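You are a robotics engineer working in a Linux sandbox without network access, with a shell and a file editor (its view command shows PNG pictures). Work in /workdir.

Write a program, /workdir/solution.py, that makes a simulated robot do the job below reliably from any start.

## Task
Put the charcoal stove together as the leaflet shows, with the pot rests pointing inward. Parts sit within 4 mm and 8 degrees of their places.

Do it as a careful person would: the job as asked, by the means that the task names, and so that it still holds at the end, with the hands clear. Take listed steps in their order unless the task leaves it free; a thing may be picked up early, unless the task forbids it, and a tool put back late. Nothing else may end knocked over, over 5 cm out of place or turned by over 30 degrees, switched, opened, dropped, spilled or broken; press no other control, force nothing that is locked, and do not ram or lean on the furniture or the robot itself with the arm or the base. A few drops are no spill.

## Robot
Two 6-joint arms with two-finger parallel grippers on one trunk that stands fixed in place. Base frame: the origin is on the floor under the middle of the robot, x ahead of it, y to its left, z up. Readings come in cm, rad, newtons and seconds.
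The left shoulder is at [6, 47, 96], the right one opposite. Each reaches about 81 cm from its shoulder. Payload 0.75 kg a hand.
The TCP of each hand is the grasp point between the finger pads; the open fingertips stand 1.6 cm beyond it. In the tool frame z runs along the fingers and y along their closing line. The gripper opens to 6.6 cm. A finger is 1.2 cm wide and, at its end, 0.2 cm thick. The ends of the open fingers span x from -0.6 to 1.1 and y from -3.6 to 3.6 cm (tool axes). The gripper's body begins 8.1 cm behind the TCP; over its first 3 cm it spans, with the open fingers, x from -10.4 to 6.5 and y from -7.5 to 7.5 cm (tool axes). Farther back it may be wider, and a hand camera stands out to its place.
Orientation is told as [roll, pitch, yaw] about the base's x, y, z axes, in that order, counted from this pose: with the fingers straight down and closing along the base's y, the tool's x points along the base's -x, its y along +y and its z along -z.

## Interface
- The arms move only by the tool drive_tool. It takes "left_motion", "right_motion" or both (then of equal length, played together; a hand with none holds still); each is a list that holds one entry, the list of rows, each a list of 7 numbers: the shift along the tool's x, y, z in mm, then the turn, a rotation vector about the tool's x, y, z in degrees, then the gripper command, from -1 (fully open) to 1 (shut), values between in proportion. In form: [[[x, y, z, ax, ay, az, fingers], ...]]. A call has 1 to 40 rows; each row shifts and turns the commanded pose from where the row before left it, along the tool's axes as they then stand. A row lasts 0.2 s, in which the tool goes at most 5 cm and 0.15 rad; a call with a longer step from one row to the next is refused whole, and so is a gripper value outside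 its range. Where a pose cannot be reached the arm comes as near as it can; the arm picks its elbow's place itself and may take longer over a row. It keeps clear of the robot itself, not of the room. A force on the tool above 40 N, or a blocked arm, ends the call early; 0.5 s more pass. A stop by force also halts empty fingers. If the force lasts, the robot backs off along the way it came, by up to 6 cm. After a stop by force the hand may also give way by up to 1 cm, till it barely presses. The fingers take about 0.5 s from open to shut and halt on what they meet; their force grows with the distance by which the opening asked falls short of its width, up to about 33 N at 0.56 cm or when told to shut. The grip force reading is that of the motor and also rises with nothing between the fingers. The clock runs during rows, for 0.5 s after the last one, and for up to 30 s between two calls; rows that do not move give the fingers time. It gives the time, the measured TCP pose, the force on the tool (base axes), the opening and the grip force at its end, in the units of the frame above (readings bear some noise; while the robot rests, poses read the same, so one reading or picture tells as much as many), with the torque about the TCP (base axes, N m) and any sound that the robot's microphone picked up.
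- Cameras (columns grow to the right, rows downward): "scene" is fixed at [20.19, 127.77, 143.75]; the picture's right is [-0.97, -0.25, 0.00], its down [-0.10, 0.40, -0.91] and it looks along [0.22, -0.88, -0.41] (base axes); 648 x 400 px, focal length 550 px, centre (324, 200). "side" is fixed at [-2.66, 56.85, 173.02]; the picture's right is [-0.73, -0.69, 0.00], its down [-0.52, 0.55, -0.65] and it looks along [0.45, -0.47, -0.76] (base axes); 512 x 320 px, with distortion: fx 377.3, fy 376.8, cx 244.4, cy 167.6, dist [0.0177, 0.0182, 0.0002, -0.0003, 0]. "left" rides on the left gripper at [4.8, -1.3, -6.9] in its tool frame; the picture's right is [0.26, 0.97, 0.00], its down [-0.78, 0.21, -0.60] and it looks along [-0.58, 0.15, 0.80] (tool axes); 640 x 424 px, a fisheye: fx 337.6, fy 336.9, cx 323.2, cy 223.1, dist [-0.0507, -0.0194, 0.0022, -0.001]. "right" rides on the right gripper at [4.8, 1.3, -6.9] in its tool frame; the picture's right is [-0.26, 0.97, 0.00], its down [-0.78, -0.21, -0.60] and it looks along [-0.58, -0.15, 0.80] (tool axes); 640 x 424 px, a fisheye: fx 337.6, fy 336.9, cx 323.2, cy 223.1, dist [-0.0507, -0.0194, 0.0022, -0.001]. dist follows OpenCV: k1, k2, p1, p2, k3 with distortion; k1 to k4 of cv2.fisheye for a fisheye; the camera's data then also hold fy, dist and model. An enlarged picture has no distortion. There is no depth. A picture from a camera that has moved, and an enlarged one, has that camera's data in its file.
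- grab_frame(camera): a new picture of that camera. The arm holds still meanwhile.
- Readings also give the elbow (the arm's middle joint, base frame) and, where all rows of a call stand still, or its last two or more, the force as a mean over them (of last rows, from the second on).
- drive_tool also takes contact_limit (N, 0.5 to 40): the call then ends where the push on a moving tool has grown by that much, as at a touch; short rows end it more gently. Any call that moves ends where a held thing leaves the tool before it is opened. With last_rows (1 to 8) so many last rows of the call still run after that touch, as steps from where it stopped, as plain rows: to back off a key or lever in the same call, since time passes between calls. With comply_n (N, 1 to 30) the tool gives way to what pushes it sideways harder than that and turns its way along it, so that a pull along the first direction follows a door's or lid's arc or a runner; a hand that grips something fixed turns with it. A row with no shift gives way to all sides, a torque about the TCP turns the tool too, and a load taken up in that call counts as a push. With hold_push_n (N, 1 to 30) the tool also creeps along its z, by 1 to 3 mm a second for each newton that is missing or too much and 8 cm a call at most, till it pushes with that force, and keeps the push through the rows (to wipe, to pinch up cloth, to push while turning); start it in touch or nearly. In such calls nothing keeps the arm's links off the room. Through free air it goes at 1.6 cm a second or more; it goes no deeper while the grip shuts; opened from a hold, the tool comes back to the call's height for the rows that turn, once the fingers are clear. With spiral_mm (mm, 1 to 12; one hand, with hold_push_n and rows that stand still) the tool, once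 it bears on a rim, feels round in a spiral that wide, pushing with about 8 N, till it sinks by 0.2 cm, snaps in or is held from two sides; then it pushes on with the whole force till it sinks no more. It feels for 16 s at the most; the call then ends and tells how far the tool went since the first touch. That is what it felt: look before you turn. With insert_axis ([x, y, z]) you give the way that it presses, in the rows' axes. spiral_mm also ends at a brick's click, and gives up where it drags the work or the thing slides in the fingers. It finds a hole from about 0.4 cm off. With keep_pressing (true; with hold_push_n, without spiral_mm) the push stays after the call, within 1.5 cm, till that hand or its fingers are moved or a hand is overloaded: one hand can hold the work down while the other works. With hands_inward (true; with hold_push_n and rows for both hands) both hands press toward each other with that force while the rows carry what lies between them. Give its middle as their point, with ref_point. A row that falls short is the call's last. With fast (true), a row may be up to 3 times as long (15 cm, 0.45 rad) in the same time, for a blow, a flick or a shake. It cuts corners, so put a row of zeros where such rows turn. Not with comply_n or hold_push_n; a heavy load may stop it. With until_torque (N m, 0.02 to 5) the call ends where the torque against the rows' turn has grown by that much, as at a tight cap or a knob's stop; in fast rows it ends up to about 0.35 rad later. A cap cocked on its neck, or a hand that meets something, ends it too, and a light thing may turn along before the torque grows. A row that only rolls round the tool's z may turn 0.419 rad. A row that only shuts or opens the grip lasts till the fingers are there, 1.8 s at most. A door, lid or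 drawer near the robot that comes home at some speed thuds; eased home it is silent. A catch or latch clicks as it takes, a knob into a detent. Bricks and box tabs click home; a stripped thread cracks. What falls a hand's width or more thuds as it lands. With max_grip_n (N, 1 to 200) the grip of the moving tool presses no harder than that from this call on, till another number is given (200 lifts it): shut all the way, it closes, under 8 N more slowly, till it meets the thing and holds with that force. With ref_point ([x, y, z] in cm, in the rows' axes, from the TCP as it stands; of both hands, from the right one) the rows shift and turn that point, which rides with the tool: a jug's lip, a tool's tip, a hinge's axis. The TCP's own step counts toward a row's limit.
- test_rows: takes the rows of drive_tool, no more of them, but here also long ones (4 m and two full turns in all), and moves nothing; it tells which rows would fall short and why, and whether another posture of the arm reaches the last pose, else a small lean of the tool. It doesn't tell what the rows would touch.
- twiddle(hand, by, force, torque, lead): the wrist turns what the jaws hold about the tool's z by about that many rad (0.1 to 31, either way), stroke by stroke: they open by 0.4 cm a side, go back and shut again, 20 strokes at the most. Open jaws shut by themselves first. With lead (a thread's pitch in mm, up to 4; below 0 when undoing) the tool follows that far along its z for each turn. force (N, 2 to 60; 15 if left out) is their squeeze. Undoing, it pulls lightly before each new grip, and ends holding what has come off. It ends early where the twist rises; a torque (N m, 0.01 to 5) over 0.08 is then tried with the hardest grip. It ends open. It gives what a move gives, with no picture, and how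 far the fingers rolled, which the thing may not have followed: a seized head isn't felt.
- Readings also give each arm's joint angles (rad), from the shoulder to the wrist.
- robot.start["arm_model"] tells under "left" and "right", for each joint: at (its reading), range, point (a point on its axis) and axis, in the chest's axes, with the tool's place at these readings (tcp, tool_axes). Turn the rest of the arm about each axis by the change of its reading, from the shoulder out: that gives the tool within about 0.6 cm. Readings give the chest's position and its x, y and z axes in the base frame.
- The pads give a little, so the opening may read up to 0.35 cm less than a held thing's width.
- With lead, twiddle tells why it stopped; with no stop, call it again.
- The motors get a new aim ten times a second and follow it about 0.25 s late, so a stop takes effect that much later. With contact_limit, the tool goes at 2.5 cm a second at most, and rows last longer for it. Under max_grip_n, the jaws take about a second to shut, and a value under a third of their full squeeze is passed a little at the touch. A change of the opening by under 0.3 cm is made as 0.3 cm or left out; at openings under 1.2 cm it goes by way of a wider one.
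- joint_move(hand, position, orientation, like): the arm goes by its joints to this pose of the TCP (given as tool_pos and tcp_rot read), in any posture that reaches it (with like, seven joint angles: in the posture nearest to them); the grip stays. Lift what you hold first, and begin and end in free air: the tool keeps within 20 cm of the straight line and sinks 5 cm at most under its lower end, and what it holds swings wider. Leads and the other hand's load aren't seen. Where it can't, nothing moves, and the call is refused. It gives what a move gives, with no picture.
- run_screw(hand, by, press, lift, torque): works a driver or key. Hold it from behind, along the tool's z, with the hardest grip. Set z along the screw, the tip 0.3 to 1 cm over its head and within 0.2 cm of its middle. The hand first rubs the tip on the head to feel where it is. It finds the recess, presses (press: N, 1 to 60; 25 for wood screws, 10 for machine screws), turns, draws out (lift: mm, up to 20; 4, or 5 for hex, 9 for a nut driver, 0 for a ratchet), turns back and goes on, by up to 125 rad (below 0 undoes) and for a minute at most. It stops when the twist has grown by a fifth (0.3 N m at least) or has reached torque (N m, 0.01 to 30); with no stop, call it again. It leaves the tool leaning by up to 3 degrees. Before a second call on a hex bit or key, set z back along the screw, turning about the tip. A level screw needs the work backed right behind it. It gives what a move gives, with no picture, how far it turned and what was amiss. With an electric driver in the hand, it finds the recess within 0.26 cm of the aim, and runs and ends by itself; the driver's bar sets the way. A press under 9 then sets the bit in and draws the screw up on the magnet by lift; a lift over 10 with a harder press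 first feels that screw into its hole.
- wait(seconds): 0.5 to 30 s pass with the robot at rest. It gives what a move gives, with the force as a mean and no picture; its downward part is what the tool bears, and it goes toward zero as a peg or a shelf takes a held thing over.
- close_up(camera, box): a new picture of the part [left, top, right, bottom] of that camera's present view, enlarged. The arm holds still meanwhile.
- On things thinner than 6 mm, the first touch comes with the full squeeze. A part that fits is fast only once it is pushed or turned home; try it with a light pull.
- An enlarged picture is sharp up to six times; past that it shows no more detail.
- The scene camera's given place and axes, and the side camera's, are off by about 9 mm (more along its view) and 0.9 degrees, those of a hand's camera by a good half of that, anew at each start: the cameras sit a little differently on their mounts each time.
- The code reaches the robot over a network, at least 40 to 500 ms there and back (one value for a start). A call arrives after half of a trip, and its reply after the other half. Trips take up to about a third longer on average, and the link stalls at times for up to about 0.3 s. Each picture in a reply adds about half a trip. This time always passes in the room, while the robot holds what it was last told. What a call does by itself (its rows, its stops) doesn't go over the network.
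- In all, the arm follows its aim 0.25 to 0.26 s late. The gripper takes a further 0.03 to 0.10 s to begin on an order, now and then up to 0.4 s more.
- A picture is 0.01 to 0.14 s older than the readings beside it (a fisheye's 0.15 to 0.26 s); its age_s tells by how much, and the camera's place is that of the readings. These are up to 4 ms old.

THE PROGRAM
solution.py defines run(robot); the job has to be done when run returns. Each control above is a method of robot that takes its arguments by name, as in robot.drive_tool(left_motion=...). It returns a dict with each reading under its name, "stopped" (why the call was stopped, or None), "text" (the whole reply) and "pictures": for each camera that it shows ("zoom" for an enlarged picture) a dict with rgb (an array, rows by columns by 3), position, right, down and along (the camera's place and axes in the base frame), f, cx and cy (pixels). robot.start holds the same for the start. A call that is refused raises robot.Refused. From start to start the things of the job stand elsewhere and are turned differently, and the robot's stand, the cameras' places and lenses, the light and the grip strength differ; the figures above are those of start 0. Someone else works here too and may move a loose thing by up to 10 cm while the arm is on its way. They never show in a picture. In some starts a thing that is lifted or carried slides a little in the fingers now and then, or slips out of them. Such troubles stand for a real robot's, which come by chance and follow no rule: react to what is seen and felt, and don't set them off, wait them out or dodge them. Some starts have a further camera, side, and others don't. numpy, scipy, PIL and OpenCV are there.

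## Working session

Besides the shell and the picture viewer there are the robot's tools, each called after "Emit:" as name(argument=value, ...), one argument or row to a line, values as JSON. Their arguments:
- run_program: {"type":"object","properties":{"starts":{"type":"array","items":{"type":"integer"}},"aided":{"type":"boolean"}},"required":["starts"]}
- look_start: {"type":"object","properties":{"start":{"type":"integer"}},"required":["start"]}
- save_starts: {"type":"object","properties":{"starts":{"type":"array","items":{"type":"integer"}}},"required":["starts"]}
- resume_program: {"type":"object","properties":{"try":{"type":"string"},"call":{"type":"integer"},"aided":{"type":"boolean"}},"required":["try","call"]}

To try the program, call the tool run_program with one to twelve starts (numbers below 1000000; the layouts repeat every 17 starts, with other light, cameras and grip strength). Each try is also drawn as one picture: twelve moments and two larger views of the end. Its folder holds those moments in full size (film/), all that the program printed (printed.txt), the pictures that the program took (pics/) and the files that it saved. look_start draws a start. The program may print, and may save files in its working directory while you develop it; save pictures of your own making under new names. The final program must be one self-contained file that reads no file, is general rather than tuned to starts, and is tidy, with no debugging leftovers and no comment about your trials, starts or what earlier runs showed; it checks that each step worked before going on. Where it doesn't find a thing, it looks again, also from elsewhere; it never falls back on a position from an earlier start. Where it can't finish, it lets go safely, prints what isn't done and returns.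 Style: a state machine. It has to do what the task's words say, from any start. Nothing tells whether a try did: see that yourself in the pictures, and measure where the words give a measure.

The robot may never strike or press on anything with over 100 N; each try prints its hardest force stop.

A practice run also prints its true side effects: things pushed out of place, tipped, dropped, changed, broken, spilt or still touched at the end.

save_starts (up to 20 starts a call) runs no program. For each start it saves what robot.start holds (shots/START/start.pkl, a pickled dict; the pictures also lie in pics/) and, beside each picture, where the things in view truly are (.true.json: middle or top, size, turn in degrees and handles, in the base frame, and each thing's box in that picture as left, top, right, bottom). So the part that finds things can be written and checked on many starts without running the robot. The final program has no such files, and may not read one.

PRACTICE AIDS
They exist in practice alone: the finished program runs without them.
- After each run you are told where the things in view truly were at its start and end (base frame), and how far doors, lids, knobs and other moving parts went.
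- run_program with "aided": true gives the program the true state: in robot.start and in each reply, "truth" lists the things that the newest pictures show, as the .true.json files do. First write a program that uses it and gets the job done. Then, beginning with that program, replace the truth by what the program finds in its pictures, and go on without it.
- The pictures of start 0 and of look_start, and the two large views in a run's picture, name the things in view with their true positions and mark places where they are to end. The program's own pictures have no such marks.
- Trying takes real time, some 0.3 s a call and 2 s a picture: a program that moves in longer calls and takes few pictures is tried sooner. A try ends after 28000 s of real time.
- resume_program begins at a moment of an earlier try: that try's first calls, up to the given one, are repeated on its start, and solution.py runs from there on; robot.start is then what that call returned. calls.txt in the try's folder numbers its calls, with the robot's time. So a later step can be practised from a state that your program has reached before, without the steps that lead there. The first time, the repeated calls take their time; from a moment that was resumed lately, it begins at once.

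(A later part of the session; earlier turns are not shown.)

```bash
cd /workdir; cat src/30_vision.py
```

```text
# ---------------------------------------------------------------- pictures

WOOD, GREY, RED = range(3)
DIRECTIONS = 8


def clearance(mask):
    """How far each pixel is from the mask."""
    return cv2.distanceTransform((~mask).astype(np.uint8), cv2.DIST_L2, 5).clip(0, 1000)


class View:
    """A fisheye picture of a hand's camera."""

    def __init__(self, picture, wood=None):
        self.rgb = picture["rgb"]
        self.size = np.array(self.rgb.shape[1::-1])
        self.focal = np.array([picture["f"], picture["fy"]])
        self.centre = np.array([picture["cx"], picture["cy"]]) - 0.5
        self.lens = np.r_[picture["dist"][::-1], 1]
        axes = np.c_[picture["right"], picture["down"], picture["along"]]
        self.pose = pose(Rotation.from_matrix(axes).as_matrix(), picture["position"])
        self.tone = cv2.GaussianBlur(self.rgb.astype(np.float32) + 20, (0, 0), 0.7)
        rows, columns = np.indices(self.rgb.shape[:2])
        self.covered = np.hypot(columns - self.centre[0], rows - self.centre[1]) > 0.94 * self.focal[0]
        self.covered[:3] = self.covered[-3:] = self.covered[:, :3] = self.covered[:, -3:] = True
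        smooth = cv2.GaussianBlur(np.log(self.rgb.astype(np.float32) + 6), (0, 0), 1.2)
        self.chroma = smooth[..., ::2] - smooth[..., 1:2]
        self.wood = wood

    def commonest_chroma(self, points):
        pixels = self.project(points)
        sample = self.read(self.chroma, pixels[~self.read(self.covered, pixels)])
        alike = norm(sample[:, None] - sample, axis=2) < 0.06
        warm = sample @ (1, -1) >= np.percentile(sample @ (1, -1), 55)
        return np.median(sample[alike[np.argmax(alike.sum(1) * warm)]], axis=0)

    def colours(self):
        red, blue = (self.chroma - self.wood).transpose(2, 0, 1)
        return np.select([red > 0.19, blue - red > 0.24], [RED, GREY], WOOD)

    def colour_gaps(self):
        return [clearance(self.colours == colour) for colour in (WOOD, GREY, RED)]

    def edge_maps(self):
        """How near an edge of each direction is, at half size: a coarse map and a fine one."""
        tone = cv2.GaussianBlur(np.log(self.tone), (0, 0), 0.9)
        gx, gy = cv2.Sobel(tone, -1, 1, 0) / 8, cv2.Sobel(tone, -1, 0, 1) / 8
        power, angle = cv2.cartToPolar(dot(gx, gx) - dot(gy, gy), 2 * dot(gx, gy))
        strength = power / (power + 0.05 ** 2)
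        layers = []
        for k in range(DIRECTIONS):
            off = abs((angle * (DIRECTIONS / 2 / np.pi) - k + DIRECTIONS / 2) % DIRECTIONS - DIRECTIONS / 2)
            layers.append(cv2.resize(strength * np.clip(1.5 - off, 0, 1), None, fx=0.5, fy=0.5,
                                     interpolation=cv2.INTER_AREA))
        coarse = np.array([cv2.GaussianBlur(cv2.dilate(a, np.ones((5, 5))), (0, 0), 2) for a in layers])
        fine = np.array([cv2.GaussianBlur(a, (0, 0), 1) for a in layers])
        return coarse - coarse.mean(0) / 2, fine - fine.mean(0) / 2

    def project(self, points):
        radius = np.maximum(np.hypot(points[..., :1], points[..., 1:2]), 1e-9)
        angle = np.minimum(np.arctan2(radius, points[..., 2:]), 1.4)
        return points[..., :2] * (angle * np.polyval(self.lens, angle ** 2) / radius) * self.focal + self.centre

    def rays(self, pixels):
        flat = (pixels - self.centre) / self.focal
        angles = np.linspace(0, 1.4, 200)
        angle = np.interp(norm(flat, axis=-1, keepdims=True), angles * np.polyval(self.lens, angles ** 2), angles)
        return np.concatenate([unit(flat) * np.sin(angle), np.cos(angle)], axis=-1)

    def read(self, image, pixels):
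        spot = np.clip(np.rint(pixels).astype(int), 0, self.size - 1)
        return image[spot[..., 1], spot[..., 0]]

    def shadow(self, triangles, margin):
        """The pixels that these triangles cover."""
        triangles = triangles[(np.linalg.det(triangles) < 0) & (unit(triangles)[..., 2].max(1, initial=0) > 0.3)]
        steps = np.linspace(0, 1, 8, endpoint=False)[:, None]
        loops = triangles[:, :, None] * (1 - steps) + np.roll(triangles, -1, 1)[:, :, None] * steps
        mask = np.zeros(self.covered.shape, np.uint8)
        for loop in np.rint(self.project(loops.reshape(-1, 24, 3))).astype(np.int32):
            cv2.fillPoly(mask, [loop], 1)
        return cv2.dilate(mask, np.ones((2 * margin + 1,) * 2, np.uint8)) > 0

    def cover(self, triangles, margin):
        self.covered |= self.shadow(triangles, margin)

    def shows(self, points, screens):
        seen = ~self.read(self.covered, self.project(points))
        seen[seen] = ~hidden(points[seen], screens)
        return seen

    def flow(self, T, points):
        """The pixels of a thing's points, and how they move with a small step of the thing."""
        seen = apply(T, points)
        pixels = self.project(seen)
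        slope = np.stack([(self.project(seen + 1e-4 * T[:3, i]) - pixels) / 1e-4 for i in range(3)], axis=-1)
        return pixels, np.concatenate([slope, np.cross(points[:, None], slope)], axis=-1)


class Trace:
    """The points on a shape's edges that a view shows when the shape has the pose T before the camera."""

    def __init__(self, view, shape, T, screens, count):
        eye = inv(T)[:3, 3]
        a, b, n1, n2 = shape.edges.transpose(1, 0, 2)
        facing = dot(n1, eye - a) > 0
        outline = facing != (dot(n2, eye - a) > 0)
        length = norm(view.project(apply(T, a)) - view.project(apply(T, b)), axis=1)
        ends = np.cumsum(length * (outline | shape.sharp & facing))
        self.spacing = max(3.0, ends[-1] / count)
        marks = np.arange(self.spacing / 2, ends[-1], self.spacing)
        i = np.searchsorted(ends, marks)
        points = b[i] + (a - b)[i] * ((ends[i] - marks) / length[i])[:, None]
        seen = view.shows(apply(T, points), np.r_[apply(T, shape.triangles), screens])
        i, points = i[seen], points[seen]
        along, out = unit(b[i] - a[i]), n1[i] + n2[i]
        grazing = unit(np.cross(along, eye - points))
        grazing *= np.sign(dot(grazing, out))[:, None]
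        points += shape.rounding[i, None] * (np.where(outline[i, None], grazing, unit(out))
                                             - out / np.maximum(1 + dot(n1[i], n2[i]), 0.3)[:, None])
        self.view, self.points = view, points
        self.pixels, self.flow = view.flow(T, points)
        self.normals = unit(dot(self.flow[..., :3], along[:, None]))[:, ::-1] * (1, -1)
        self.across = dot(self.flow.transpose(0, 2, 1), self.normals[:, None])
        self.weights = np.where(outline[i], 1.0, 0.5)

    def support(self, steps, edge_map):
        """How well the points lie on edges after each of these steps."""
        moved = (steps.astype(np.float32) @ self.flow.reshape(-1, 6).T.astype(np.float32)).reshape(len(steps), -1, 2)
        spot = ((moved + self.pixels.astype(np.float32) + 0.5) / 2).astype(np.int32)
        layer = np.rint(np.arctan2(self.normals[:, 1], self.normals[:, 0]) * DIRECTIONS / np.pi).astype(int)
        found = edge_map[layer % DIRECTIONS, spot[..., 1].clip(0, edge_map.shape[1] - 1),
                         spot[..., 0].clip(0, edge_map.shape[2] - 1)]
        return found @ self.weights / self.weights.sum()

    def crossings(self, reach):
        """The offsets and strengths of the picture's edges across each point."""
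        offsets = np.arange(-reach - 1, reach + 1.01, 0.5)
        lines = self.pixels[:, None] + self.normals[:, None] * offsets[:, None]
        tangents = self.normals[:, None, ::-1] * (-1, 1)
        profile = np.mean([cv2.remap(self.view.tone, (lines + k * tangents).astype(np.float32), None,
                                     cv2.INTER_CUBIC, borderMode=cv2.BORDER_REPLICATE) for k in range(-2, 3)], 0)
        change = profile[:, 2:] - profile[:, :-2]
        slope, contrast = norm(change, axis=2), norm(change / np.maximum(profile[:, 1:-1], 20), axis=2)[:, 1:-1]
        before, here, after = slope[:, :-2], slope[:, 1:-1], slope[:, 2:]
        exact = offsets[2:-2] + np.clip((before - after) / np.minimum(before - 2 * here + after, -1e-9), -1, 1) / 4
        strength = (here > before) * (here >= after) * (contrast > 0.02) * contrast ** 2 / (contrast ** 2 + 0.045 ** 2)
        best = np.argsort(-strength, axis=1)[:, :5]
        return np.take_along_axis(exact, best, 1), np.take_along_axis(strength, best, 1)


class Match:
    """A shape's pose before the camera, drawn onto the picture's edges from a pose near it."""

    def __init__(self, view, shape, start, guess, spread, screens, reaches=(7, 4, 3)):
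        self.pose, self.score, self.length, self.surprise = start, 0.0, 0.0, 0.0
        belief = inv(spread)
        for reach in reaches:
            trace = Trace(view, shape, self.pose, screens, 900 if reach == reaches[-1] else 400)
            if len(trace.points) < 8:
                return
            offsets, strengths = trace.crossings(reach)
            J, step, back = trace.across, np.zeros(6), to_step(inv(self.pose) @ guess)
            for width in np.geomspace(reach / 2, max(reach / 5, 0.8), 6):
                pull = strengths * np.exp(-0.5 * ((offsets - (J @ step)[:, None]) / width) ** 2)
                total = pull.sum(1)
                weight = min(1.0, trace.spacing / 20) / (total + 0.25) / width ** 2
                information = J.T @ (J * (weight * total)[:, None])
                gradient = J.T @ (weight * (pull * offsets).sum(1))
                step = np.linalg.solve(information + belief, gradient + belief @ back)
            self.pose = self.pose @ to_pose(step)
        agreement = (strengths * np.exp(-0.5 * ((offsets - (J @ step)[:, None]) / 1.3) ** 2)).max(1)
        self.score = agreement @ trace.weights / trace.weights.sum()
        self.length, self.middle = len(agreement) * trace.spacing, trace.points.mean(0)
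        self.information, self.gradient = information, gradient - information @ step
        self.surprise = (step - back) @ belief @ (step - back)


def likely_poses(view, shape, guess, spread, screens, count):
    """Scatters poses about a guess, breeds those that lie best on edges, and gives the best distinct ones."""
    trace = Trace(view, shape, guess, screens, 300)
    if len(trace.points) < 8:
        return []
    random = np.random.default_rng(0)
    metric = trace.across.T @ trace.across / len(trace.points)
    doubt = np.sqrt(np.trace(metric @ spread))
    if doubt < 1.5:
        return []
    belief = inv(2 * spread)
    coarse, fine = view.edge_maps
    steps = random.normal(size=(int(np.clip(15 * doubt ** 2, 300, 5000)), 6)) @ np.linalg.cholesky(2 * spread).T
    for edge_map, scatter in ((coarse, 3.0), (coarse, 1.5), (fine, 0.7), (fine, None)):
        worth = trace.support(steps, edge_map) - 0.004 * dot(steps @ belief, steps)
        ranked, parents = steps[np.argsort(-worth)[:400]], []
        while len(ranked) and len(parents) < (16 if scatter else count):
            parents.append(ranked[0])
            apart = ranked - ranked[0]
            ranked = ranked[dot(apart @ metric, apart) > 9]
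        steps = np.array(parents)
        if scatter:
            noise = random.normal(size=(len(steps), 40, 6)) @ np.linalg.cholesky(inv(belief + metric / scatter ** 2)).T
            steps = np.r_[steps, (steps[:, None] + noise).reshape(-1, 6)]
    return [guess @ to_pose(step) for step in steps]


def best_match(view, shape, guess, spread, screens, count=3):
    matches = [Match(view, shape, start, guess, spread, screens)
               for start in [guess] + likely_poses(view, shape, guess, spread, screens, count)]
    return max(matches, key=lambda match: match.score - 0.003 * match.surprise)
```

```bash
cd /workdir; cat src/40_arm.py src/50_kinds.py
```

```text
# ---------------------------------------------------------------- arms

UPPER_ARM, FOREARM, HAND, ELBOW_OFFSET = 30.594, 30.0, 19.98, 0.1974
JOINT_RANGE = np.array([[-3.054, -1.815, 0.035, -3.054, -1.833, -3.054], [3.054, 1.222, 3.107, 3.054, 2.199, 3.054]])
JOINT_STIFFNESS = np.array([8000.0, 8000, 8000, 4000, 4000, 1000])  # N cm a radian
JOINT_PLAY = np.array([0.006, 0.011, 0.008, 0.003, 0.003, 0.006])
FULLY_OPEN = 6.6


class Trouble(Exception):
    """A step didn't go as planned."""


class Missing(Trouble):
    def __init__(self, thing):
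        super().__init__("the %s isn't where it was" % thing.kind.name)
        self.thing = thing


class Arm:
    """One arm's kinematics, and how far its joints trail their command."""

    def __init__(self, name, reply):
        self.name, self.sign = name, 1 if name == "right" else -1
        self.shoulder = np.array([6.0, -47 * self.sign, 96])
        self.read(reply)
        self.command, self.asked_opening = self.read_pose, FULLY_OPEN
        self.lag = np.c_[np.zeros(6), JOINT_PLAY]
        self.lag_doubt = np.tile(np.diag([0.02, 0.003]) ** 2, (6, 1, 1))
        self.heading, self.load, self.travel = np.zeros(6), 0.0, 0.0

    def read(self, reply):
        R = Rotation.from_euler("xyz", reply[self.name + "_tcp_rot"]).as_matrix()
        self.read_pose = pose(R * (-1, 1, -1), reply[self.name + "_tool_pos"])
        self.q = np.delete(reply[self.name + "_joint angles"], 2)
        miss = self.read_pose - self.tool(self.q)
        J = self.jacobian(self.q)[:3]
        self.q += np.linalg.solve(J.T @ J + 10 * np.eye(6), J.T @ miss[:3, 3])
        self.opening = reply[self.name + "_grip_width"]

    def frames(self, q):
        """The frames after each joint, and last the tool's."""
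        q = np.asarray(q) * (self.sign, 1, 1, self.sign, 1, self.sign) + (0, ELBOW_OFFSET, -ELBOW_OFFSET, 0, 0, 0)
        T, frames = shift(*self.shoulder), []
        for k, (axis, length) in enumerate(zip("zyyzyz", (0, 0, UPPER_ARM, FOREARM, 0, 0))):
            T = T @ shift(z=length) @ turn(axis, np.degrees(q[..., k]))
            frames.append(T)
        return frames + [T @ shift(z=HAND)]

    def tool(self, q):
        return self.frames(q)[-1]

    def jacobian(self, q):
        """The shift and turn of the TCP, in base axes, for a turn of each joint."""
        frames = np.array(self.frames(q))
        axes = frames[range(6), :3, [2, 1, 1, 2, 1, 2]] * np.array([self.sign, 1, 1, self.sign, 1, self.sign])[:, None]
        return np.c_[np.cross(axes, frames[6, :3, 3] - frames[:6, :3, 3]), axes].T

    def weight_torque(self, q):
        """The joints' torque under a newton's weight at the TCP."""
        frames = self.frames(q)
        levers = [np.cross(frames[6][..., :3, 3] - frames[k][..., :3, 3], frames[k][..., :3, axis])[..., 2]
                  for k, axis in enumerate((2, 1, 1, 2, 1, 2))]
        return np.stack(levers, axis=-1) * (self.sign, 1, 1, self.sign, 1, self.sign)

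    def joints(self, T):
        """The joint angles for tool poses."""
        x, y, z = np.moveaxis(T[..., :3, :3], -1, 0)
        wrist = T[..., :3, 3] - HAND * z - self.shoulder
        elbow = np.arccos(np.clip((dot(wrist, wrist) - UPPER_ARM ** 2 - FOREARM ** 2) / (2 * UPPER_ARM * FOREARM), -1, 1))
        lift = (np.arctan2(norm(wrist[..., :2], axis=-1), wrist[..., 2])
                - np.arctan2(FOREARM * np.sin(elbow), UPPER_ARM + FOREARM * np.cos(elbow)))
        out, slant = unit(wrist * (1, 1, 0)), (lift + elbow)[..., None]
        along, under = out * np.sin(slant) + Z * np.cos(slant), out * np.cos(slant) - Z * np.sin(slant)
        return np.stack([self.sign * np.arctan2(out[..., 1], out[..., 0]), lift - ELBOW_OFFSET, elbow + ELBOW_OFFSET,
                         self.sign * np.arctan2(dot(np.cross(Z, out), z), dot(under, z)),
                         np.arccos(np.clip(dot(along, z), -1, 1)),
                         self.sign * np.arctan2(dot(along, y), -dot(along, x))], axis=-1)

    def raised(self, q, height):
        """The posture with the tool that much higher, drawn toward the shoulder as far as the reach asks."""
        T = shift(z=height) @ self.tool(q)
        wrist = T[:3, 3] - HAND * T[:3, 2] - self.shoulder
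        excess = norm(wrist[:2]) - np.sqrt(max(59 ** 2 - wrist[2] ** 2, 100))
        return self.joints(shift(*-max(excess, 0) * unit(wrist[:2])) @ T)

    def rows(self, path):
        """Rows that lead each joint along a path, ahead of it by as much as it trails."""
        rows, self.heading = [], np.zeros(6)
        sags = self.lag[:, 0] - self.load * self.weight_torque(path) / JOINT_STIFFNESS
        for q, ahead, sag in zip(path, np.r_[path[1:], path[-1:]], sags):
            self.heading = np.clip(self.heading + (ahead - q) / 0.0015, -1, 1)
            target = self.tool(q + sag + self.heading * self.lag[:, 1])
            step = to_step(inv(self.command) @ target)
            rows.append([*(10 * step[:3]).tolist(), *np.degrees(step[3:]).tolist(), self.finger_command()])
            self.command = target
        return rows

    def finger_command(self):
        return float(1 - 2 * self.asked_opening / FULLY_OPEN)

    def learn(self, target):
        """Corrects each joint's sag and play by how far it has come to rest off its target."""
        h = np.c_[np.ones(6), self.heading]
        spread = dot(self.lag_doubt, h[:, None])
        gain = spread / (dot(spread, h) + 0.0015 ** 2 / (0.02 + self.heading ** 2))[:, None]
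        self.lag += gain * np.clip(target - self.q, -0.03, 0.03)[:, None]
        self.lag = np.clip(self.lag, (-0.05, 0), (0.05, 0.025))
        self.lag_doubt -= gain[:, :, None] * spread[:, None]


def within_range(q):
    return np.clip(q, JOINT_RANGE[0] + (0.02, 0.05, 0.38, 0.02, 0.02, 0.02), JOINT_RANGE[1] - 0.02)


def strain(q):
    """How awkward postures are; infinite where they are out of reach or too near a limit."""
    room = np.minimum(q - JOINT_RANGE[0], JOINT_RANGE[1] - q).min(-1)
    elbow, wrist = q[..., 2] - ELBOW_OFFSET, q[..., 4]
    cost = (8 * np.maximum(0.7 - elbow, 0) + 8 * np.maximum(0.45 - wrist, 0) + 4 * np.maximum(0.25 - room, 0)
            + 0.15 * q[..., 3] ** 2)
    return np.where((room > 0.04) & (elbow > 0.3) & (wrist > 0.15) & (abs(q[..., 3]) < 2.2), cost, np.inf)


class Rig:
    """Drives both arms."""

    def __init__(self, robot):
        self.robot = robot
        self.arms = [Arm(name, robot.start) for name in ("right", "left")]

    def send(self, rows):
        reply = self.robot.drive_tool(**{arm.name + "_motion": [some] for arm, some in rows.items()})
        for arm in self.arms:
            arm.read(reply)
        fault = reply["stopped"] or next((key for key in reply if "as far as" in key), None)
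        if fault:
            for arm in rows:
                self.rebase(arm)
            raise Trouble(fault)

    def rebase(self, arm):
        """Makes the command known again after a call that was cut short."""
        arm.command = arm.read_pose
        target = arm.tool(arm.q + arm.lag[:, 0] - arm.load * arm.weight_torque(arm.q) / JOINT_STIFFNESS)
        orientation = Rotation.from_matrix(target[:3, :3] * (-1, 1, -1)).as_euler("xyz")
        try:
            reply = self.robot.joint_move(hand=arm.name, position=target[:3, 3].tolist(),
                                          orientation=orientation.tolist(), like=np.insert(arm.q, 2, 0).tolist())
        except self.robot.Refused:
            return
        arm.read(reply)
        arm.command = arm.read_pose if reply["stopped"] else target

    def move(self, routes, speed=20.0, free=True):
        """Takes each arm through its postures, at some cm a second; free says that it ends in free air."""
        corners = {arm: np.vstack([arm.q, route]) for arm, route in routes.items()}
        count = max(map(len, corners.values()))
        fine = np.linspace(0, count - 1, 20 * (count - 1) + 1)
        paths = {arm: resample(q, np.linspace(0, count - 1, len(q)), fine) for arm, q in corners.items()}
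        times = np.r_[0, np.cumsum(np.max([row_times(arm.tool(q), speed) for arm, q in paths.items()], axis=0))]
        beats = np.convolve(np.ones(int(times[-1]) + 1), np.ones(3 if times[-1] > 2 and speed > 8 else 1))
        moments = np.r_[0, np.cumsum(beats) / beats.sum(), 1] * times[-1]
        rows = {arm: arm.rows(resample(q, times, moments)) for arm, q in paths.items()}
        for arm, q in paths.items():
            way = norm(np.diff(q, axis=0), axis=1).sum()
            arm.travel += way
            arm.lag_doubt += np.diag([0.001 ** 2 + (0.015 * way) ** 2, 0.0005 ** 2 + (0.001 * way) ** 2])
        for start in range(0, len(moments), 40):
            self.send({arm: some[start:start + 40] for arm, some in rows.items()})
        if free:
            for arm, q in paths.items():
                arm.learn(q[-1])

    def set_fingers(self, openings):
        for arm, opening in openings.items():
            arm.asked_opening = min(opening, FULLY_OPEN)
        self.send({arm: [[0.0] * 6 + [arm.finger_command()]] * 2 for arm in openings})


def resample(path, times, moments):
    return np.stack([np.interp(moments, times, column) for column in path.T], axis=1)


def row_times(poses, speed):
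    """How many rows each step between these poses takes."""
    steps = np.diff(poses, axis=0)
    turns = norm(steps[:, :3, :3], axis=(1, 2)) / np.sqrt(2)
    return np.maximum(norm(steps[:, :3, 3], axis=1) / min(0.2 * speed, 3.0), turns / 0.105) + 1e-9


# ---------------------------------------------------------------- how the parts are held, and where they go

CELL, FIELD_MARGIN = 0.2, 1.6


def pinches(point, closing, approach, width, beyond, tilts, cost=lambda tilt, camera: 0.0):
    """Grasps of a point with the fingertips some way beyond it, tilted about the closing line.

    Each is the tool's pose, the width held and a cost, which may depend on the side that the camera is on.
    """
    grasps = []
    for tilt, side in itertools.product(tilts, (1, -1)):
        z = Rotation.from_rotvec(rad(tilt) * closing).apply(approach)
        camera = np.cross(side * closing, z)
        tool = pose(np.c_[camera, side * closing, z], point) @ shift(-0.35, 0, beyond - 1.6)
        grasps.append((tool, width, (tilt / 45) ** 2 + cost(tilt, camera)))
    return grasps


class Kind:
    """What is known beforehand of one kind of thing.

    seats are its places in the body's frame. way holds the poses, counted from a seat, by which it gets there:
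    the one that it comes from, the last one in free air and the one where it is let go.
    """

    def __init__(self, name, colour, shape, trim=None, weight=0.0, grasps=(), seats=(), way=(), twins=(0,),
                 lookalikes=(), tolerance=0.1):
        self.name, self.colour, self.weight = name, colour, weight
        self.shape = union(shape, trim) if trim else shape
        self.skin, self.skin_normals = shape.surface(160)
        self.points = self.shape.surface(250)[0]
        corners = self.shape.triangles.reshape(-1, 3)
        self.low, self.high = corners.min(0), corners.max(0)
        self.middle = (self.low + self.high) / 2
        self.radius = norm(corners - self.middle, axis=1).max()
        self.grasps, self.widths, self.grasp_costs = (np.array([g[k] for g in grasps]) for k in range(3))
        self.seats, self.way, self.twins = list(seats), np.array(way), turn("z", np.array(twins))
        self.lookalikes, self.tolerance = lookalikes, tolerance
        self.focus = self.grasps[:, :3, 3].mean(0) if self.seats else self.middle

    def field(self):
        empty = np.ones(((self.high - self.low + 2 * FIELD_MARGIN) / CELL).astype(int) + 1, bool)
        points = self.shape.surface(int(1000 * self.radius ** 2))[0]
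        empty[tuple(np.rint((points - self.low + FIELD_MARGIN) / CELL).astype(int).T)] = False
        return ndimage.distance_transform_edt(empty, return_distances=False, return_indices=True).astype(np.int16)

    def distance(self, points):
        """How far points, given in the thing's frame, are from its surface."""
        cells = (points - self.low + FIELD_MARGIN) / CELL
        i, j, k = np.clip(np.rint(cells).astype(int), 0, np.array(self.field.shape[1:]) - 1).T
        return CELL * norm(cells - self.field[:, i, j, k].T, axis=-1)

    def lies(self):
        """The poses in which it can lie on a level top with its middle over the origin; upright comes first."""
        triangles = self.shape.triangles
        volumes = np.linalg.det(triangles)
        centre = volumes @ triangles.sum(1) / 4 / volumes.sum()
        hull = ConvexHull(triangles.reshape(-1, 3) - centre)
        downs = [-Z]
        for face, plane in zip(hull.points[hull.simplices], hull.equations):
            down = plane[:3]
            if np.linalg.lstsq(face.T, down, rcond=None)[0].min() > -1e-6 and (np.array(downs) @ down).max() < 0.96:
                downs.append(down)
        lies = []
        for down in downs:
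            T = pose(Rotation.align_vectors([-Z], [down])[0].as_matrix())
            lies.append(shift(*-apply(T, self.middle)[:2], -apply(T, triangles)[..., 2].min()) @ T)
        return np.array(lies)


def lining_grasps():
    grasps = []
    for offset in (0, -12, 12, -25, 25, -40, 40):
        wall = turn("z", offset) @ shift(9.42, 0, 7.58) @ turn("y", 20.6)
        grasps += pinches(apply(wall, -0.9 * Z), wall[:3, 0], -wall[:3, 2], 1.62, 0.6, range(-60, 61, 15),
                          lambda tilt, camera: (offset / 20) ** 2)
    return grasps


def handle_grasps():
    """The grasps of the handle at +y."""
    grasps = []
    for lean in (0, 15, 30, 45):
        bar = turn("x", -lean)
        grasps += pinches((-1.0, 13.62, 11.3), bar[:3, 1], -bar[:3, 2], 0.68, 1.0, range(-45, 31, 15),
                          lambda tilt, camera: (lean / 45) ** 2)
    return grasps


BODY = Kind("body", GREY, body_shape(), weight=12.0, grasps=handle_grasps(), lookalikes=turn("z", range(60, 360, 60)))
PAN = Kind("ash pan", GREY, *pan_shapes(), weight=1.0, tolerance=0.25, lookalikes=turn("z", [180]),
           grasps=pinches((-9.3, 0, 1.3), Y, -Z, 2.2, 0.5, range(-60, 31, 10),
                          lambda tilt, camera: 3.0 * (camera[0] > 0)),
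           seats=[shift(-5.6, 0, 2.04)], way=[shift(-16.5, 0, 2.5), shift(-15.2, 0, 0.6), shift(0, 0, 0.3)])
SHUTTER = Kind("shutter", RED, union(*shutter_shapes()), weight=0.7, tolerance=0.06, twins=(0, 180),
               grasps=pinches((0, 0, 6.7), Y, -Z, 2.2, 0.55, range(-60, 61, 10),
                              lambda tilt, camera: 3.0 * (camera[2] > 0.01)),
               seats=[shift(-12.64, 0, 2.04)], way=[shift(-1.5, 0, 7), shift(z=4.45), shift(z=0.3)])
GRATE = Kind("grate", GREY, grate_shape(), weight=2.5, twins=(0, 180), lookalikes=turn("z", range(15, 180, 15)),
             grasps=pinches((0, 0, 1.8), X, -Z, 1.0, 0.6, range(-40, 41, 10))
             + pinches((0, 0, 1.8), Y, -Z, 3.14, 0.6, range(-40, 41, 10), lambda tilt, camera: 1.0),
             seats=[shift(z=7.97)], way=[shift(z=9), shift(z=1.3), shift(z=0.0)])
LINING = Kind("lining", RED, lining_shape(), weight=3.0, tolerance=0.15, grasps=lining_grasps(),
              seats=[turn("z", a) @ shift(z=8.57) for a in (60, 180, 300)],
              way=[shift(z=10), shift(z=8.3), shift(z=0.8)])
REST = Kind("pot rest", GREY, rest_shape(), weight=0.7,
            grasps=pinches((-0.6, 0, 5.85), Y, -Z, 1.2, 0.5, range(-50, 51, 10),
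                           lambda tilt, camera: 3.0 * (camera[0] < 0)),
            seats=[turn("z", a) @ shift(11.26, 0, 11.4) for a in (0, 120, 240)],
            way=[shift(0.8, 0, 7), shift(z=3.7), shift(z=0.5)])
SHUTTER_STAND = Kind("shutter's stand", WOOD, shutter_stand_shape())
REST_STAND = Kind("pot rests' stand", WOOD, rest_stand_shape())


class Rack(Kind):
    """A stand with the parts that come in it."""

    def __init__(self, stand, part, places):
        super().__init__(stand.name, part.colour, union(*(part.shape.at(T) for T in places)), stand.shape)
        self.stand, self.part, self.places, self.twins = stand, part, places, part.twins
        self.lookalikes = [shift(2 * part.middle[0]) @ turn("z", 180)]


LAID_OUT = [BODY, LINING, LINING, LINING, GRATE, PAN, Rack(SHUTTER_STAND, SHUTTER, [shift(z=1.2)]),
            Rack(REST_STAND, REST, [shift(0.08, y, 1.17) @ turn("y", -3) for y in (-6, 0, 6)])]
LEAFLET = [PAN, SHUTTER, GRATE, LINING, REST]
FROM_ABOVE = [GRATE, LINING, REST]
```

```bash
cd /workdir; cat src/60_world.py
```

```text
# ---------------------------------------------------------------- where things are

def doubt(*sizes):
    """The covariance of a pose, from its errors along x, y, z in cm and about them in degrees, or one of each."""
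    sizes = np.repeat(sizes, 6 // len(sizes))
    return np.diag(np.r_[sizes[:3], rad(sizes[3:])] ** 2)


def carried(T, spread):
    """A covariance in the frame T, told in the frame that T is given in."""
    return adjoint(T) @ spread @ adjoint(T).T


class Belief:
    """One Kalman filter over the errors of all frames."""

    def __init__(self):
        self.frames, self.covariance = [], np.zeros((0, 0))

    def add(self, frame, spread):
        self.frames.append(frame)
        self.covariance = np.pad(self.covariance, (0, 6))
        self.covariance[-6:, -6:] = spread
        return slice(len(self.covariance) - 6, len(self.covariance))

    def correct(self, frame, viewpoint, seen, noise):
        """Takes in that one frame was seen to have this pose in another."""
        made = np.zeros(len(self.covariance))
        for _ in range(3):
            expected, slope = frame.seen_from(viewpoint)
            shared = self.covariance @ slope.T
            gain = shared @ inv(slope @ shared + noise)
            changes = gain @ (to_step(inv(expected) @ seen) + slope @ made) - made
            made += changes
            for one, change in zip(self.frames, changes.reshape(-1, 6)):
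                one.nudge(change)
        self.covariance -= gain @ shared.T
        self.covariance = (self.covariance + self.covariance.T) / 2


class Frame:
    """An uncertain pose within a parent frame."""

    def __init__(self, belief, parent, local, spread):
        self.belief, self.parent, self.local = belief, parent, local
        self.slots = belief.add(self, spread)

    @property
    def pose(self):
        return self.parent.pose @ self.local if self.parent else self.local

    def slope(self):
        """How the filter's errors move this frame, in its own axes."""
        slope = np.zeros((6, len(self.belief.covariance)))
        slope[:, self.slots] = np.eye(6)
        return slope + adjoint(inv(self.local)) @ self.parent.slope() if self.parent else slope

    def nudge(self, step):
        self.local = self.local @ to_pose(step)

    def seen_from(self, frame):
        T = inv(frame.pose) @ self.pose
        return T, self.slope() - adjoint(inv(T)) @ frame.slope()

    def loosen(self, spread):
        self.belief.covariance[self.slots, self.slots] += spread

    def fade(self, kept, spread):
        self.belief.covariance[self.slots] *= kept
        self.belief.covariance[:, self.slots] *= kept
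        self.loosen((1 - kept ** 2) * spread)

    def put(self, parent, local, spread):
        self.parent, self.local = parent, local
        self.fade(0, spread)

    def hand_to(self, parent):
        local, slope = self.seen_from(parent)
        change = np.eye(len(self.belief.covariance))
        change[self.slots] = slope
        self.belief.covariance = change @ self.belief.covariance @ change.T
        self.parent, self.local = parent, local


class Wrist(Frame):
    """The tool as the joints' readings give it, each with an offset that is learnt."""

    def __init__(self, belief, arm):
        super().__init__(belief, None, None, np.diag([0.02, 0.02, 0.02, 0.05, 0.05, 0.06]) ** 2)
        self.arm, self.offsets = arm, np.zeros(6)

    @property
    def pose(self):
        return self.arm.tool(self.arm.q + self.offsets)

    def slope(self):
        return adjoint(pose(self.pose[:3, :3].T)) @ self.arm.jacobian(self.arm.q + self.offsets) @ super().slope()

    def nudge(self, step):
        self.offsets = self.offsets + step


class Hand(Frame):
    """The tool where it truly is, with its camera."""
    SLACK = doubt(0.12, 0.3)

    def __init__(self, belief, arm):
        super().__init__(belief, Wrist(belief, arm), np.eye(4), self.SLACK)
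        self.arm, self.name = arm, arm.name
        self.camera = Frame(belief, self, np.eye(4), doubt(0.45, 0.5))
        self.wood = None

    def catch_up(self):
        kept = np.exp(-0.01 - self.arm.travel / 0.8)
        self.local, self.arm.travel = to_pose(kept * to_step(self.local)), 0.0
        self.fade(kept, self.SLACK)

    def joints(self, T):
        return self.arm.joints(T @ inv(self.local)) - self.parent.offsets

    def tool(self, q):
        return self.arm.tool(q + self.parent.offsets) @ self.local


class Thing(Frame):
    """It is lost until it has been found; seat tells which of its kind's seats it has been seen in."""

    def __init__(self, kind, parent):
        super().__init__(parent.belief, parent, shift(50), np.zeros((6, 6)))
        self.kind, self.seat, self.lost = kind, None, True

    @property
    def middle(self):
        return apply(self.pose, self.kind.middle)

    def leeway(self):
        """How it may have slid, in the fingers or where it lies."""
        if isinstance(self.parent, Hand):
            return carried(inv(self.local) @ shift(0.35, 0, 1), doubt(0.35, 0.08, 0.35, 2.5, 10, 2.5))
        if self.parent.parent:
            return upright_doubt(self.kind, self.pose, 0.3, 4)
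        return upright_doubt(self.kind, self.pose, 0.8, 0.8, 0.02, 0.2, 0.2, 6)


def upright_doubt(kind, T, *sizes):
    """A covariance about a thing's middle, in the room's axes, told in the thing's own frame."""
    return carried(pose(T[:3, :3].T, kind.middle), doubt(*sizes))


SURE = 0.58  # the merit from which a find counts
DECK_EDGE = (20, 83)  # x and z of the front edge of the deck that the arms stand on


class World:
    """Keeps track of the hands and the things by looking."""
    MATCH_NOISE = doubt(0.015, 0.3)
    SEARCHED = np.mgrid[22:82:1.5, -60:72:1.5, 0:1].reshape(3, -1).T

    def __init__(self, robot, arms):
        self.robot, self.belief = robot, Belief()
        self.hands = [Hand(self.belief, arm) for arm in arms]
        self.bench = Frame(self.belief, None, shift(z=75), doubt(0, 0, 1.5, 0, 0, 0))
        self.things = [Thing(kind, self.bench) for kind in LAID_OUT]
        self.fence, self.off_bench = np.array([[1.0, 0, -62]]), self.SEARCHED

    def all(self, kind):
        return [thing for thing in self.things if thing.kind is kind]

    @property
    def body(self):
        return self.things[0]

    def known(self, *but):
        return [thing for thing in self.things
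                if not thing.lost and thing not in but and not (thing.parent is self.body and self.body.lost)]

    def other(self, hand):
        return self.hands[hand is self.hands[0]]

    def loose(self, kind):
        return [thing for thing in self.all(kind) if thing.seat is None]

    def free_seats(self, kind):
        return sorted(set(range(len(kind.seats))) - {thing.seat for thing in self.all(kind)})

    def held(self, hand):
        return next((thing for thing in self.known() if thing.parent is hand), None)

    def chart(self, views):
        """Notes where the bench is bare, and draws a fence round the robot and the things."""
        spots, votes = apply(self.bench.pose, self.SEARCHED), 0
        for hand, q, view in views:
            back = inv(hand.tool(q) @ hand.camera.local)
            shown = view.shows(apply(back, spots), apply(back @ hand.camera.pose, self.screens(hand)))
            votes += shown * np.where(view.read(view.colours, view.project(apply(back, spots))) == WOOD, 1, -1)
        things = np.concatenate([apply(thing.pose, thing.kind.points) for thing in self.known()])[:, :2]
        self.off_bench = self.SEARCHED[(votes <= 0) & (KDTree(things).query(spots[:, :2])[0] > 2.5)]
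        self.fence = ConvexHull(np.r_[things, [hand.arm.shoulder[:2] for hand in self.hands]]).equations

    def headroom(self, points):
        """How high points are over the bench, the robot's deck and whatever may stand beyond the fence."""
        beyond = (points[..., :2] @ self.fence[:, :2].T + self.fence[:, 2]).max(-1)
        floor = self.bench.local[2, 3] + np.clip(1.5 * (beyond - 3), 0, 26)
        return np.minimum(points[..., 2] - floor, (points[..., ::2] - DECK_EDGE).max(-1))

    def picture(self, hand):
        return self.robot.grab_frame(camera=hand.name)["pictures"][hand.name]

    def calibrate(self, hand):
        """Finds how the camera sits by the open fingers, and the colour of the bench below."""
        view = View(self.picture(hand))
        guess = inv(view.pose) @ hand.arm.read_pose
        match = best_match(view, fingers_shape(FULLY_OPEN), guess, carried(inv(guess), doubt(0.5, 0.5)),
                           np.zeros((0, 3, 3)), 6)
        hand.camera.put(hand, inv(match.pose), carried(match.pose, doubt(0.02, 0.4)))
        view.cover(apply(match.pose, fingers_shape(FULLY_OPEN).triangles), 4)
        ahead = self.SEARCHED[(abs(self.SEARCHED - (48, 0, 0)) < (14, 55, 1)).all(1)]
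        hand.wood = view.commonest_chroma(apply(inv(view.pose) @ self.bench.pose, ahead))
        return match.score > 0.7

    def view(self, hand):
        hand.catch_up()
        view = View(self.picture(hand), hand.wood)
        view.cover(apply(inv(hand.camera.local), fingers_shape(round(hand.arm.opening, 1)).triangles), 4)
        return view

    def screens(self, hand, *but):
        back = inv(hand.camera.pose)
        return np.concatenate([np.zeros((0, 3, 3))] + [apply(back @ thing.pose, thing.kind.shape.triangles)
                                                       for thing in self.known(*but)])

    def look(self, hand, things):
        """Takes a picture; tells of each thing whether it was seen where it should be, or None if out of sight."""
        view = self.view(hand)
        return [self.measure(hand, view, thing) for thing in things]

    def measure(self, hand, view, thing):
        guess, slope = thing.seen_from(hand.camera)
        screens = self.screens(hand, thing)
        trace = Trace(view, thing.kind.shape, guess, screens, 300)
        if len(trace.points) * trace.spacing < 120:
            return None
        spread = slope @ self.belief.covariance @ slope.T + carried(shift(*trace.points.mean(0)), self.MATCH_NOISE)
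        match = best_match(view, thing.kind.shape, guess, spread, screens)
        worth = merit(view, thing.kind, match, screens)
        if worth < 0.65 or match.surprise > 15:
            moved = best_match(view, thing.kind.shape, guess, spread + thing.leeway(), screens, 5)
            better = merit(view, thing.kind, moved, screens)
            if better > max(worth + 0.07, 0.5):
                thing.loosen(thing.leeway())
                match, worth = moved, better
        if worth < 0.42:
            return False
        self.take_in(hand, thing, match)
        return True

    def take_in(self, hand, thing, match):
        about_middle = functools.partial(carried, shift(*match.middle))
        spread = inv(match.information + inv(about_middle(doubt(3, 20))))
        self.belief.correct(thing, hand.camera, match.pose @ to_pose(spread @ match.gradient),
                            2 * spread + about_middle(self.MATCH_NOISE))

    def unexplained(self, hand, view, kind, screens):
        """The pixels of a thing's colour that nothing known accounts for, and those that tell nothing.

        Patches much too wide for the thing count as the room behind the bench.
        """
        eye = inv(self.bench.pose) @ hand.camera.pose
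        falls = -view.rays(np.indices(view.size).T) @ eye[2, :3]
        girth = np.median(kind.high - kind.low) * view.focal[0] * np.maximum(falls, 0.05) / eye[2, 3]
        known = view.shadow(screens, 1)
        patches = ndimage.label(ndimage.binary_opening((view.colours == WOOD) | known, iterations=2) & ~view.covered)[0]
        bare = (np.bincount(patches.ravel())[patches] > 1500) & (patches > 0)
        blind = view.covered | known | (clearance(clearance(bare) > girth) < girth)
        return (view.colours == kind.colour) & ~blind, blind

    def guesses(self, hand, view, kind, screens, lies, spots):
        """Poses on the bench at which the thing would lie on its colour, with little of that colour around it."""
        mask, blind = self.unexplained(hand, view, kind, screens)
        near = clearance(mask)
        inside, around = np.where(blind, 0.45, np.exp(-near / 6)), np.where(blind, 0.3, mask)
        bench = inv(hand.camera.pose) @ self.bench.pose
        middles = apply(bench, spots + kind.middle * Z)
        pixels, size = view.project(middles), view.focal[0] * kind.radius / norm(middles, axis=1)
        spots = spots[(view.read(near, pixels) < 0.4 * size) & ~view.read(view.covered, pixels)]
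        origins, found = apply(bench, spots)[:, None], []
        for lie, yaw in itertools.product(lies, range(0, 360 // len(kind.twins), 15)):
            T = pose(bench[:3, :3]) @ turn("z", yaw) @ lie
            points, normals = origins + apply(T, kind.skin[::3]), kind.skin_normals[::3] @ T[:3, :3].T
            centres = points.mean(1, keepdims=True)
            outward = np.cross(unit(centres), np.cross(points - centres + normals, unit(centres)))
            weights = dot(outward, outward)
            fit = (view.read(inside, view.project(points)).mean(1) - 0.8 / weights.sum(1)
                   * dot(weights, view.read(around, view.project(points + 2 * unit(outward)))))
            for _ in range(min(3, len(fit))):
                best = spots[fit.argmax()]
                found.append((fit.max(), shift(*best) @ turn("z", yaw) @ lie))
                fit[norm(spots - best, axis=1) < kind.radius] = -1
        found.sort(key=lambda guess: -guess[0])
        return [T for fit, T in found[:12 + 2 * len(lies)] if fit > max(0.35, found[0][0] - 0.25)]

    def find(self, hand, view, thing, lies, spots):
        """Looks for a thing at spots on the bench; gives the merit, the match and its pose there."""
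        bench, slope = self.bench.seen_from(hand.camera)
        kind, screens, eye = thing.kind, self.screens(hand, thing), inv(bench)[:3, 3]

        def tried(local):
            guess = bench @ local
            spread = (upright_doubt(kind, local, 10, 10, 0.05, 0.3, 0.3, 8)
                      + carried(inv(local), slope @ self.belief.covariance @ slope.T))
            sideways = view.flow(guess, kind.middle[None])[1][0] * norm(apply(guess, kind.middle)) / view.focal[0]
            spread = inv(inv(spread) + sideways.T @ sideways / 1.3 ** 2)
            for start in likely_poses(view, kind.shape, guess, spread, screens, 1):
                match = Match(view, kind.shape, start, guess, 2 * spread, screens)
                if match.length > 150:
                    shown = view.shows(apply(match.pose, kind.skin), screens).mean()
                    yield (merit(view, kind, match, screens) * min(1, 0.4 + shown), match,
                           laid_flat(kind, inv(bench) @ match.pose, local, eye))

        found = [one for local in self.guesses(hand, view, kind, screens, lies, spots) for one in tried(local)]
        if found:
            best = max(found, key=first)[2]
            found += [one for other in kind.lookalikes for one in tried(best @ other)]
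        return max(found, key=first, default=(0.0, None, None))

    def settle(self, hand, thing, match, local):
        """Takes in that a thing was found on the bench."""
        thing.put(self.bench, local, upright_doubt(thing.kind, local, 20, 20, 0.03, 0.2, 0.2, 45))
        thing.lost = False
        self.take_in(hand, thing, match)

    def unpack(self, rack):
        """From here on a stand and the parts in it are things of their own."""
        kind, rack.kind = rack.kind, rack.kind.stand
        for place in kind.places:
            part = Thing(kind.part, rack)
            part.put(rack, place, upright_doubt(kind.part, place, 0.15, 3))
            part.lost = False
            self.things.append(part)


def merit(view, kind, match, screens):
    """A match's score, lessened where the thing would lie on the wrong colour."""
    points = apply(match.pose, kind.skin)
    seen = view.shows(points, np.r_[apply(match.pose, kind.shape.triangles), screens])
    right = (view.read(view.colour_gaps[kind.colour], view.project(points[seen])) < 2.5).sum()
    return match.score * min(1.0, (right + 2) / (0.8 * seen.sum() + 2)) - 0.003 * match.surprise


def laid_flat(kind, T, like, eye):
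    """The pose nearest to T, as seen from the eye, in which the thing lies on the bench as it does in another."""
    level = turn("z", yaw_of(T @ inv(like))) @ like
    here, seen = apply(level, kind.middle), apply(T, kind.middle)
    return shift(*(eye + (seen - eye) * (here[2] - eye[2]) / (seen[2] - eye[2]) - here)) @ level


def nearest_seat(thing):
    """The seat that a thing in the body is nearest to, and the thing's pose in it."""
    kind = thing.kind
    return min(((seat, T @ twin) for seat, T in enumerate(kind.seats) for twin in kind.twins),
               key=lambda seat: norm(apply(seat[1] - thing.local, kind.points)))


def seat_of(thing):
    """The seat that a thing in the body sits well in, if any."""
    seat, T = nearest_seat(thing)
    return seat if norm(apply(T - thing.local, thing.kind.middle)) < 0.33 and angle_between(T, thing.local) < 6 else None
```

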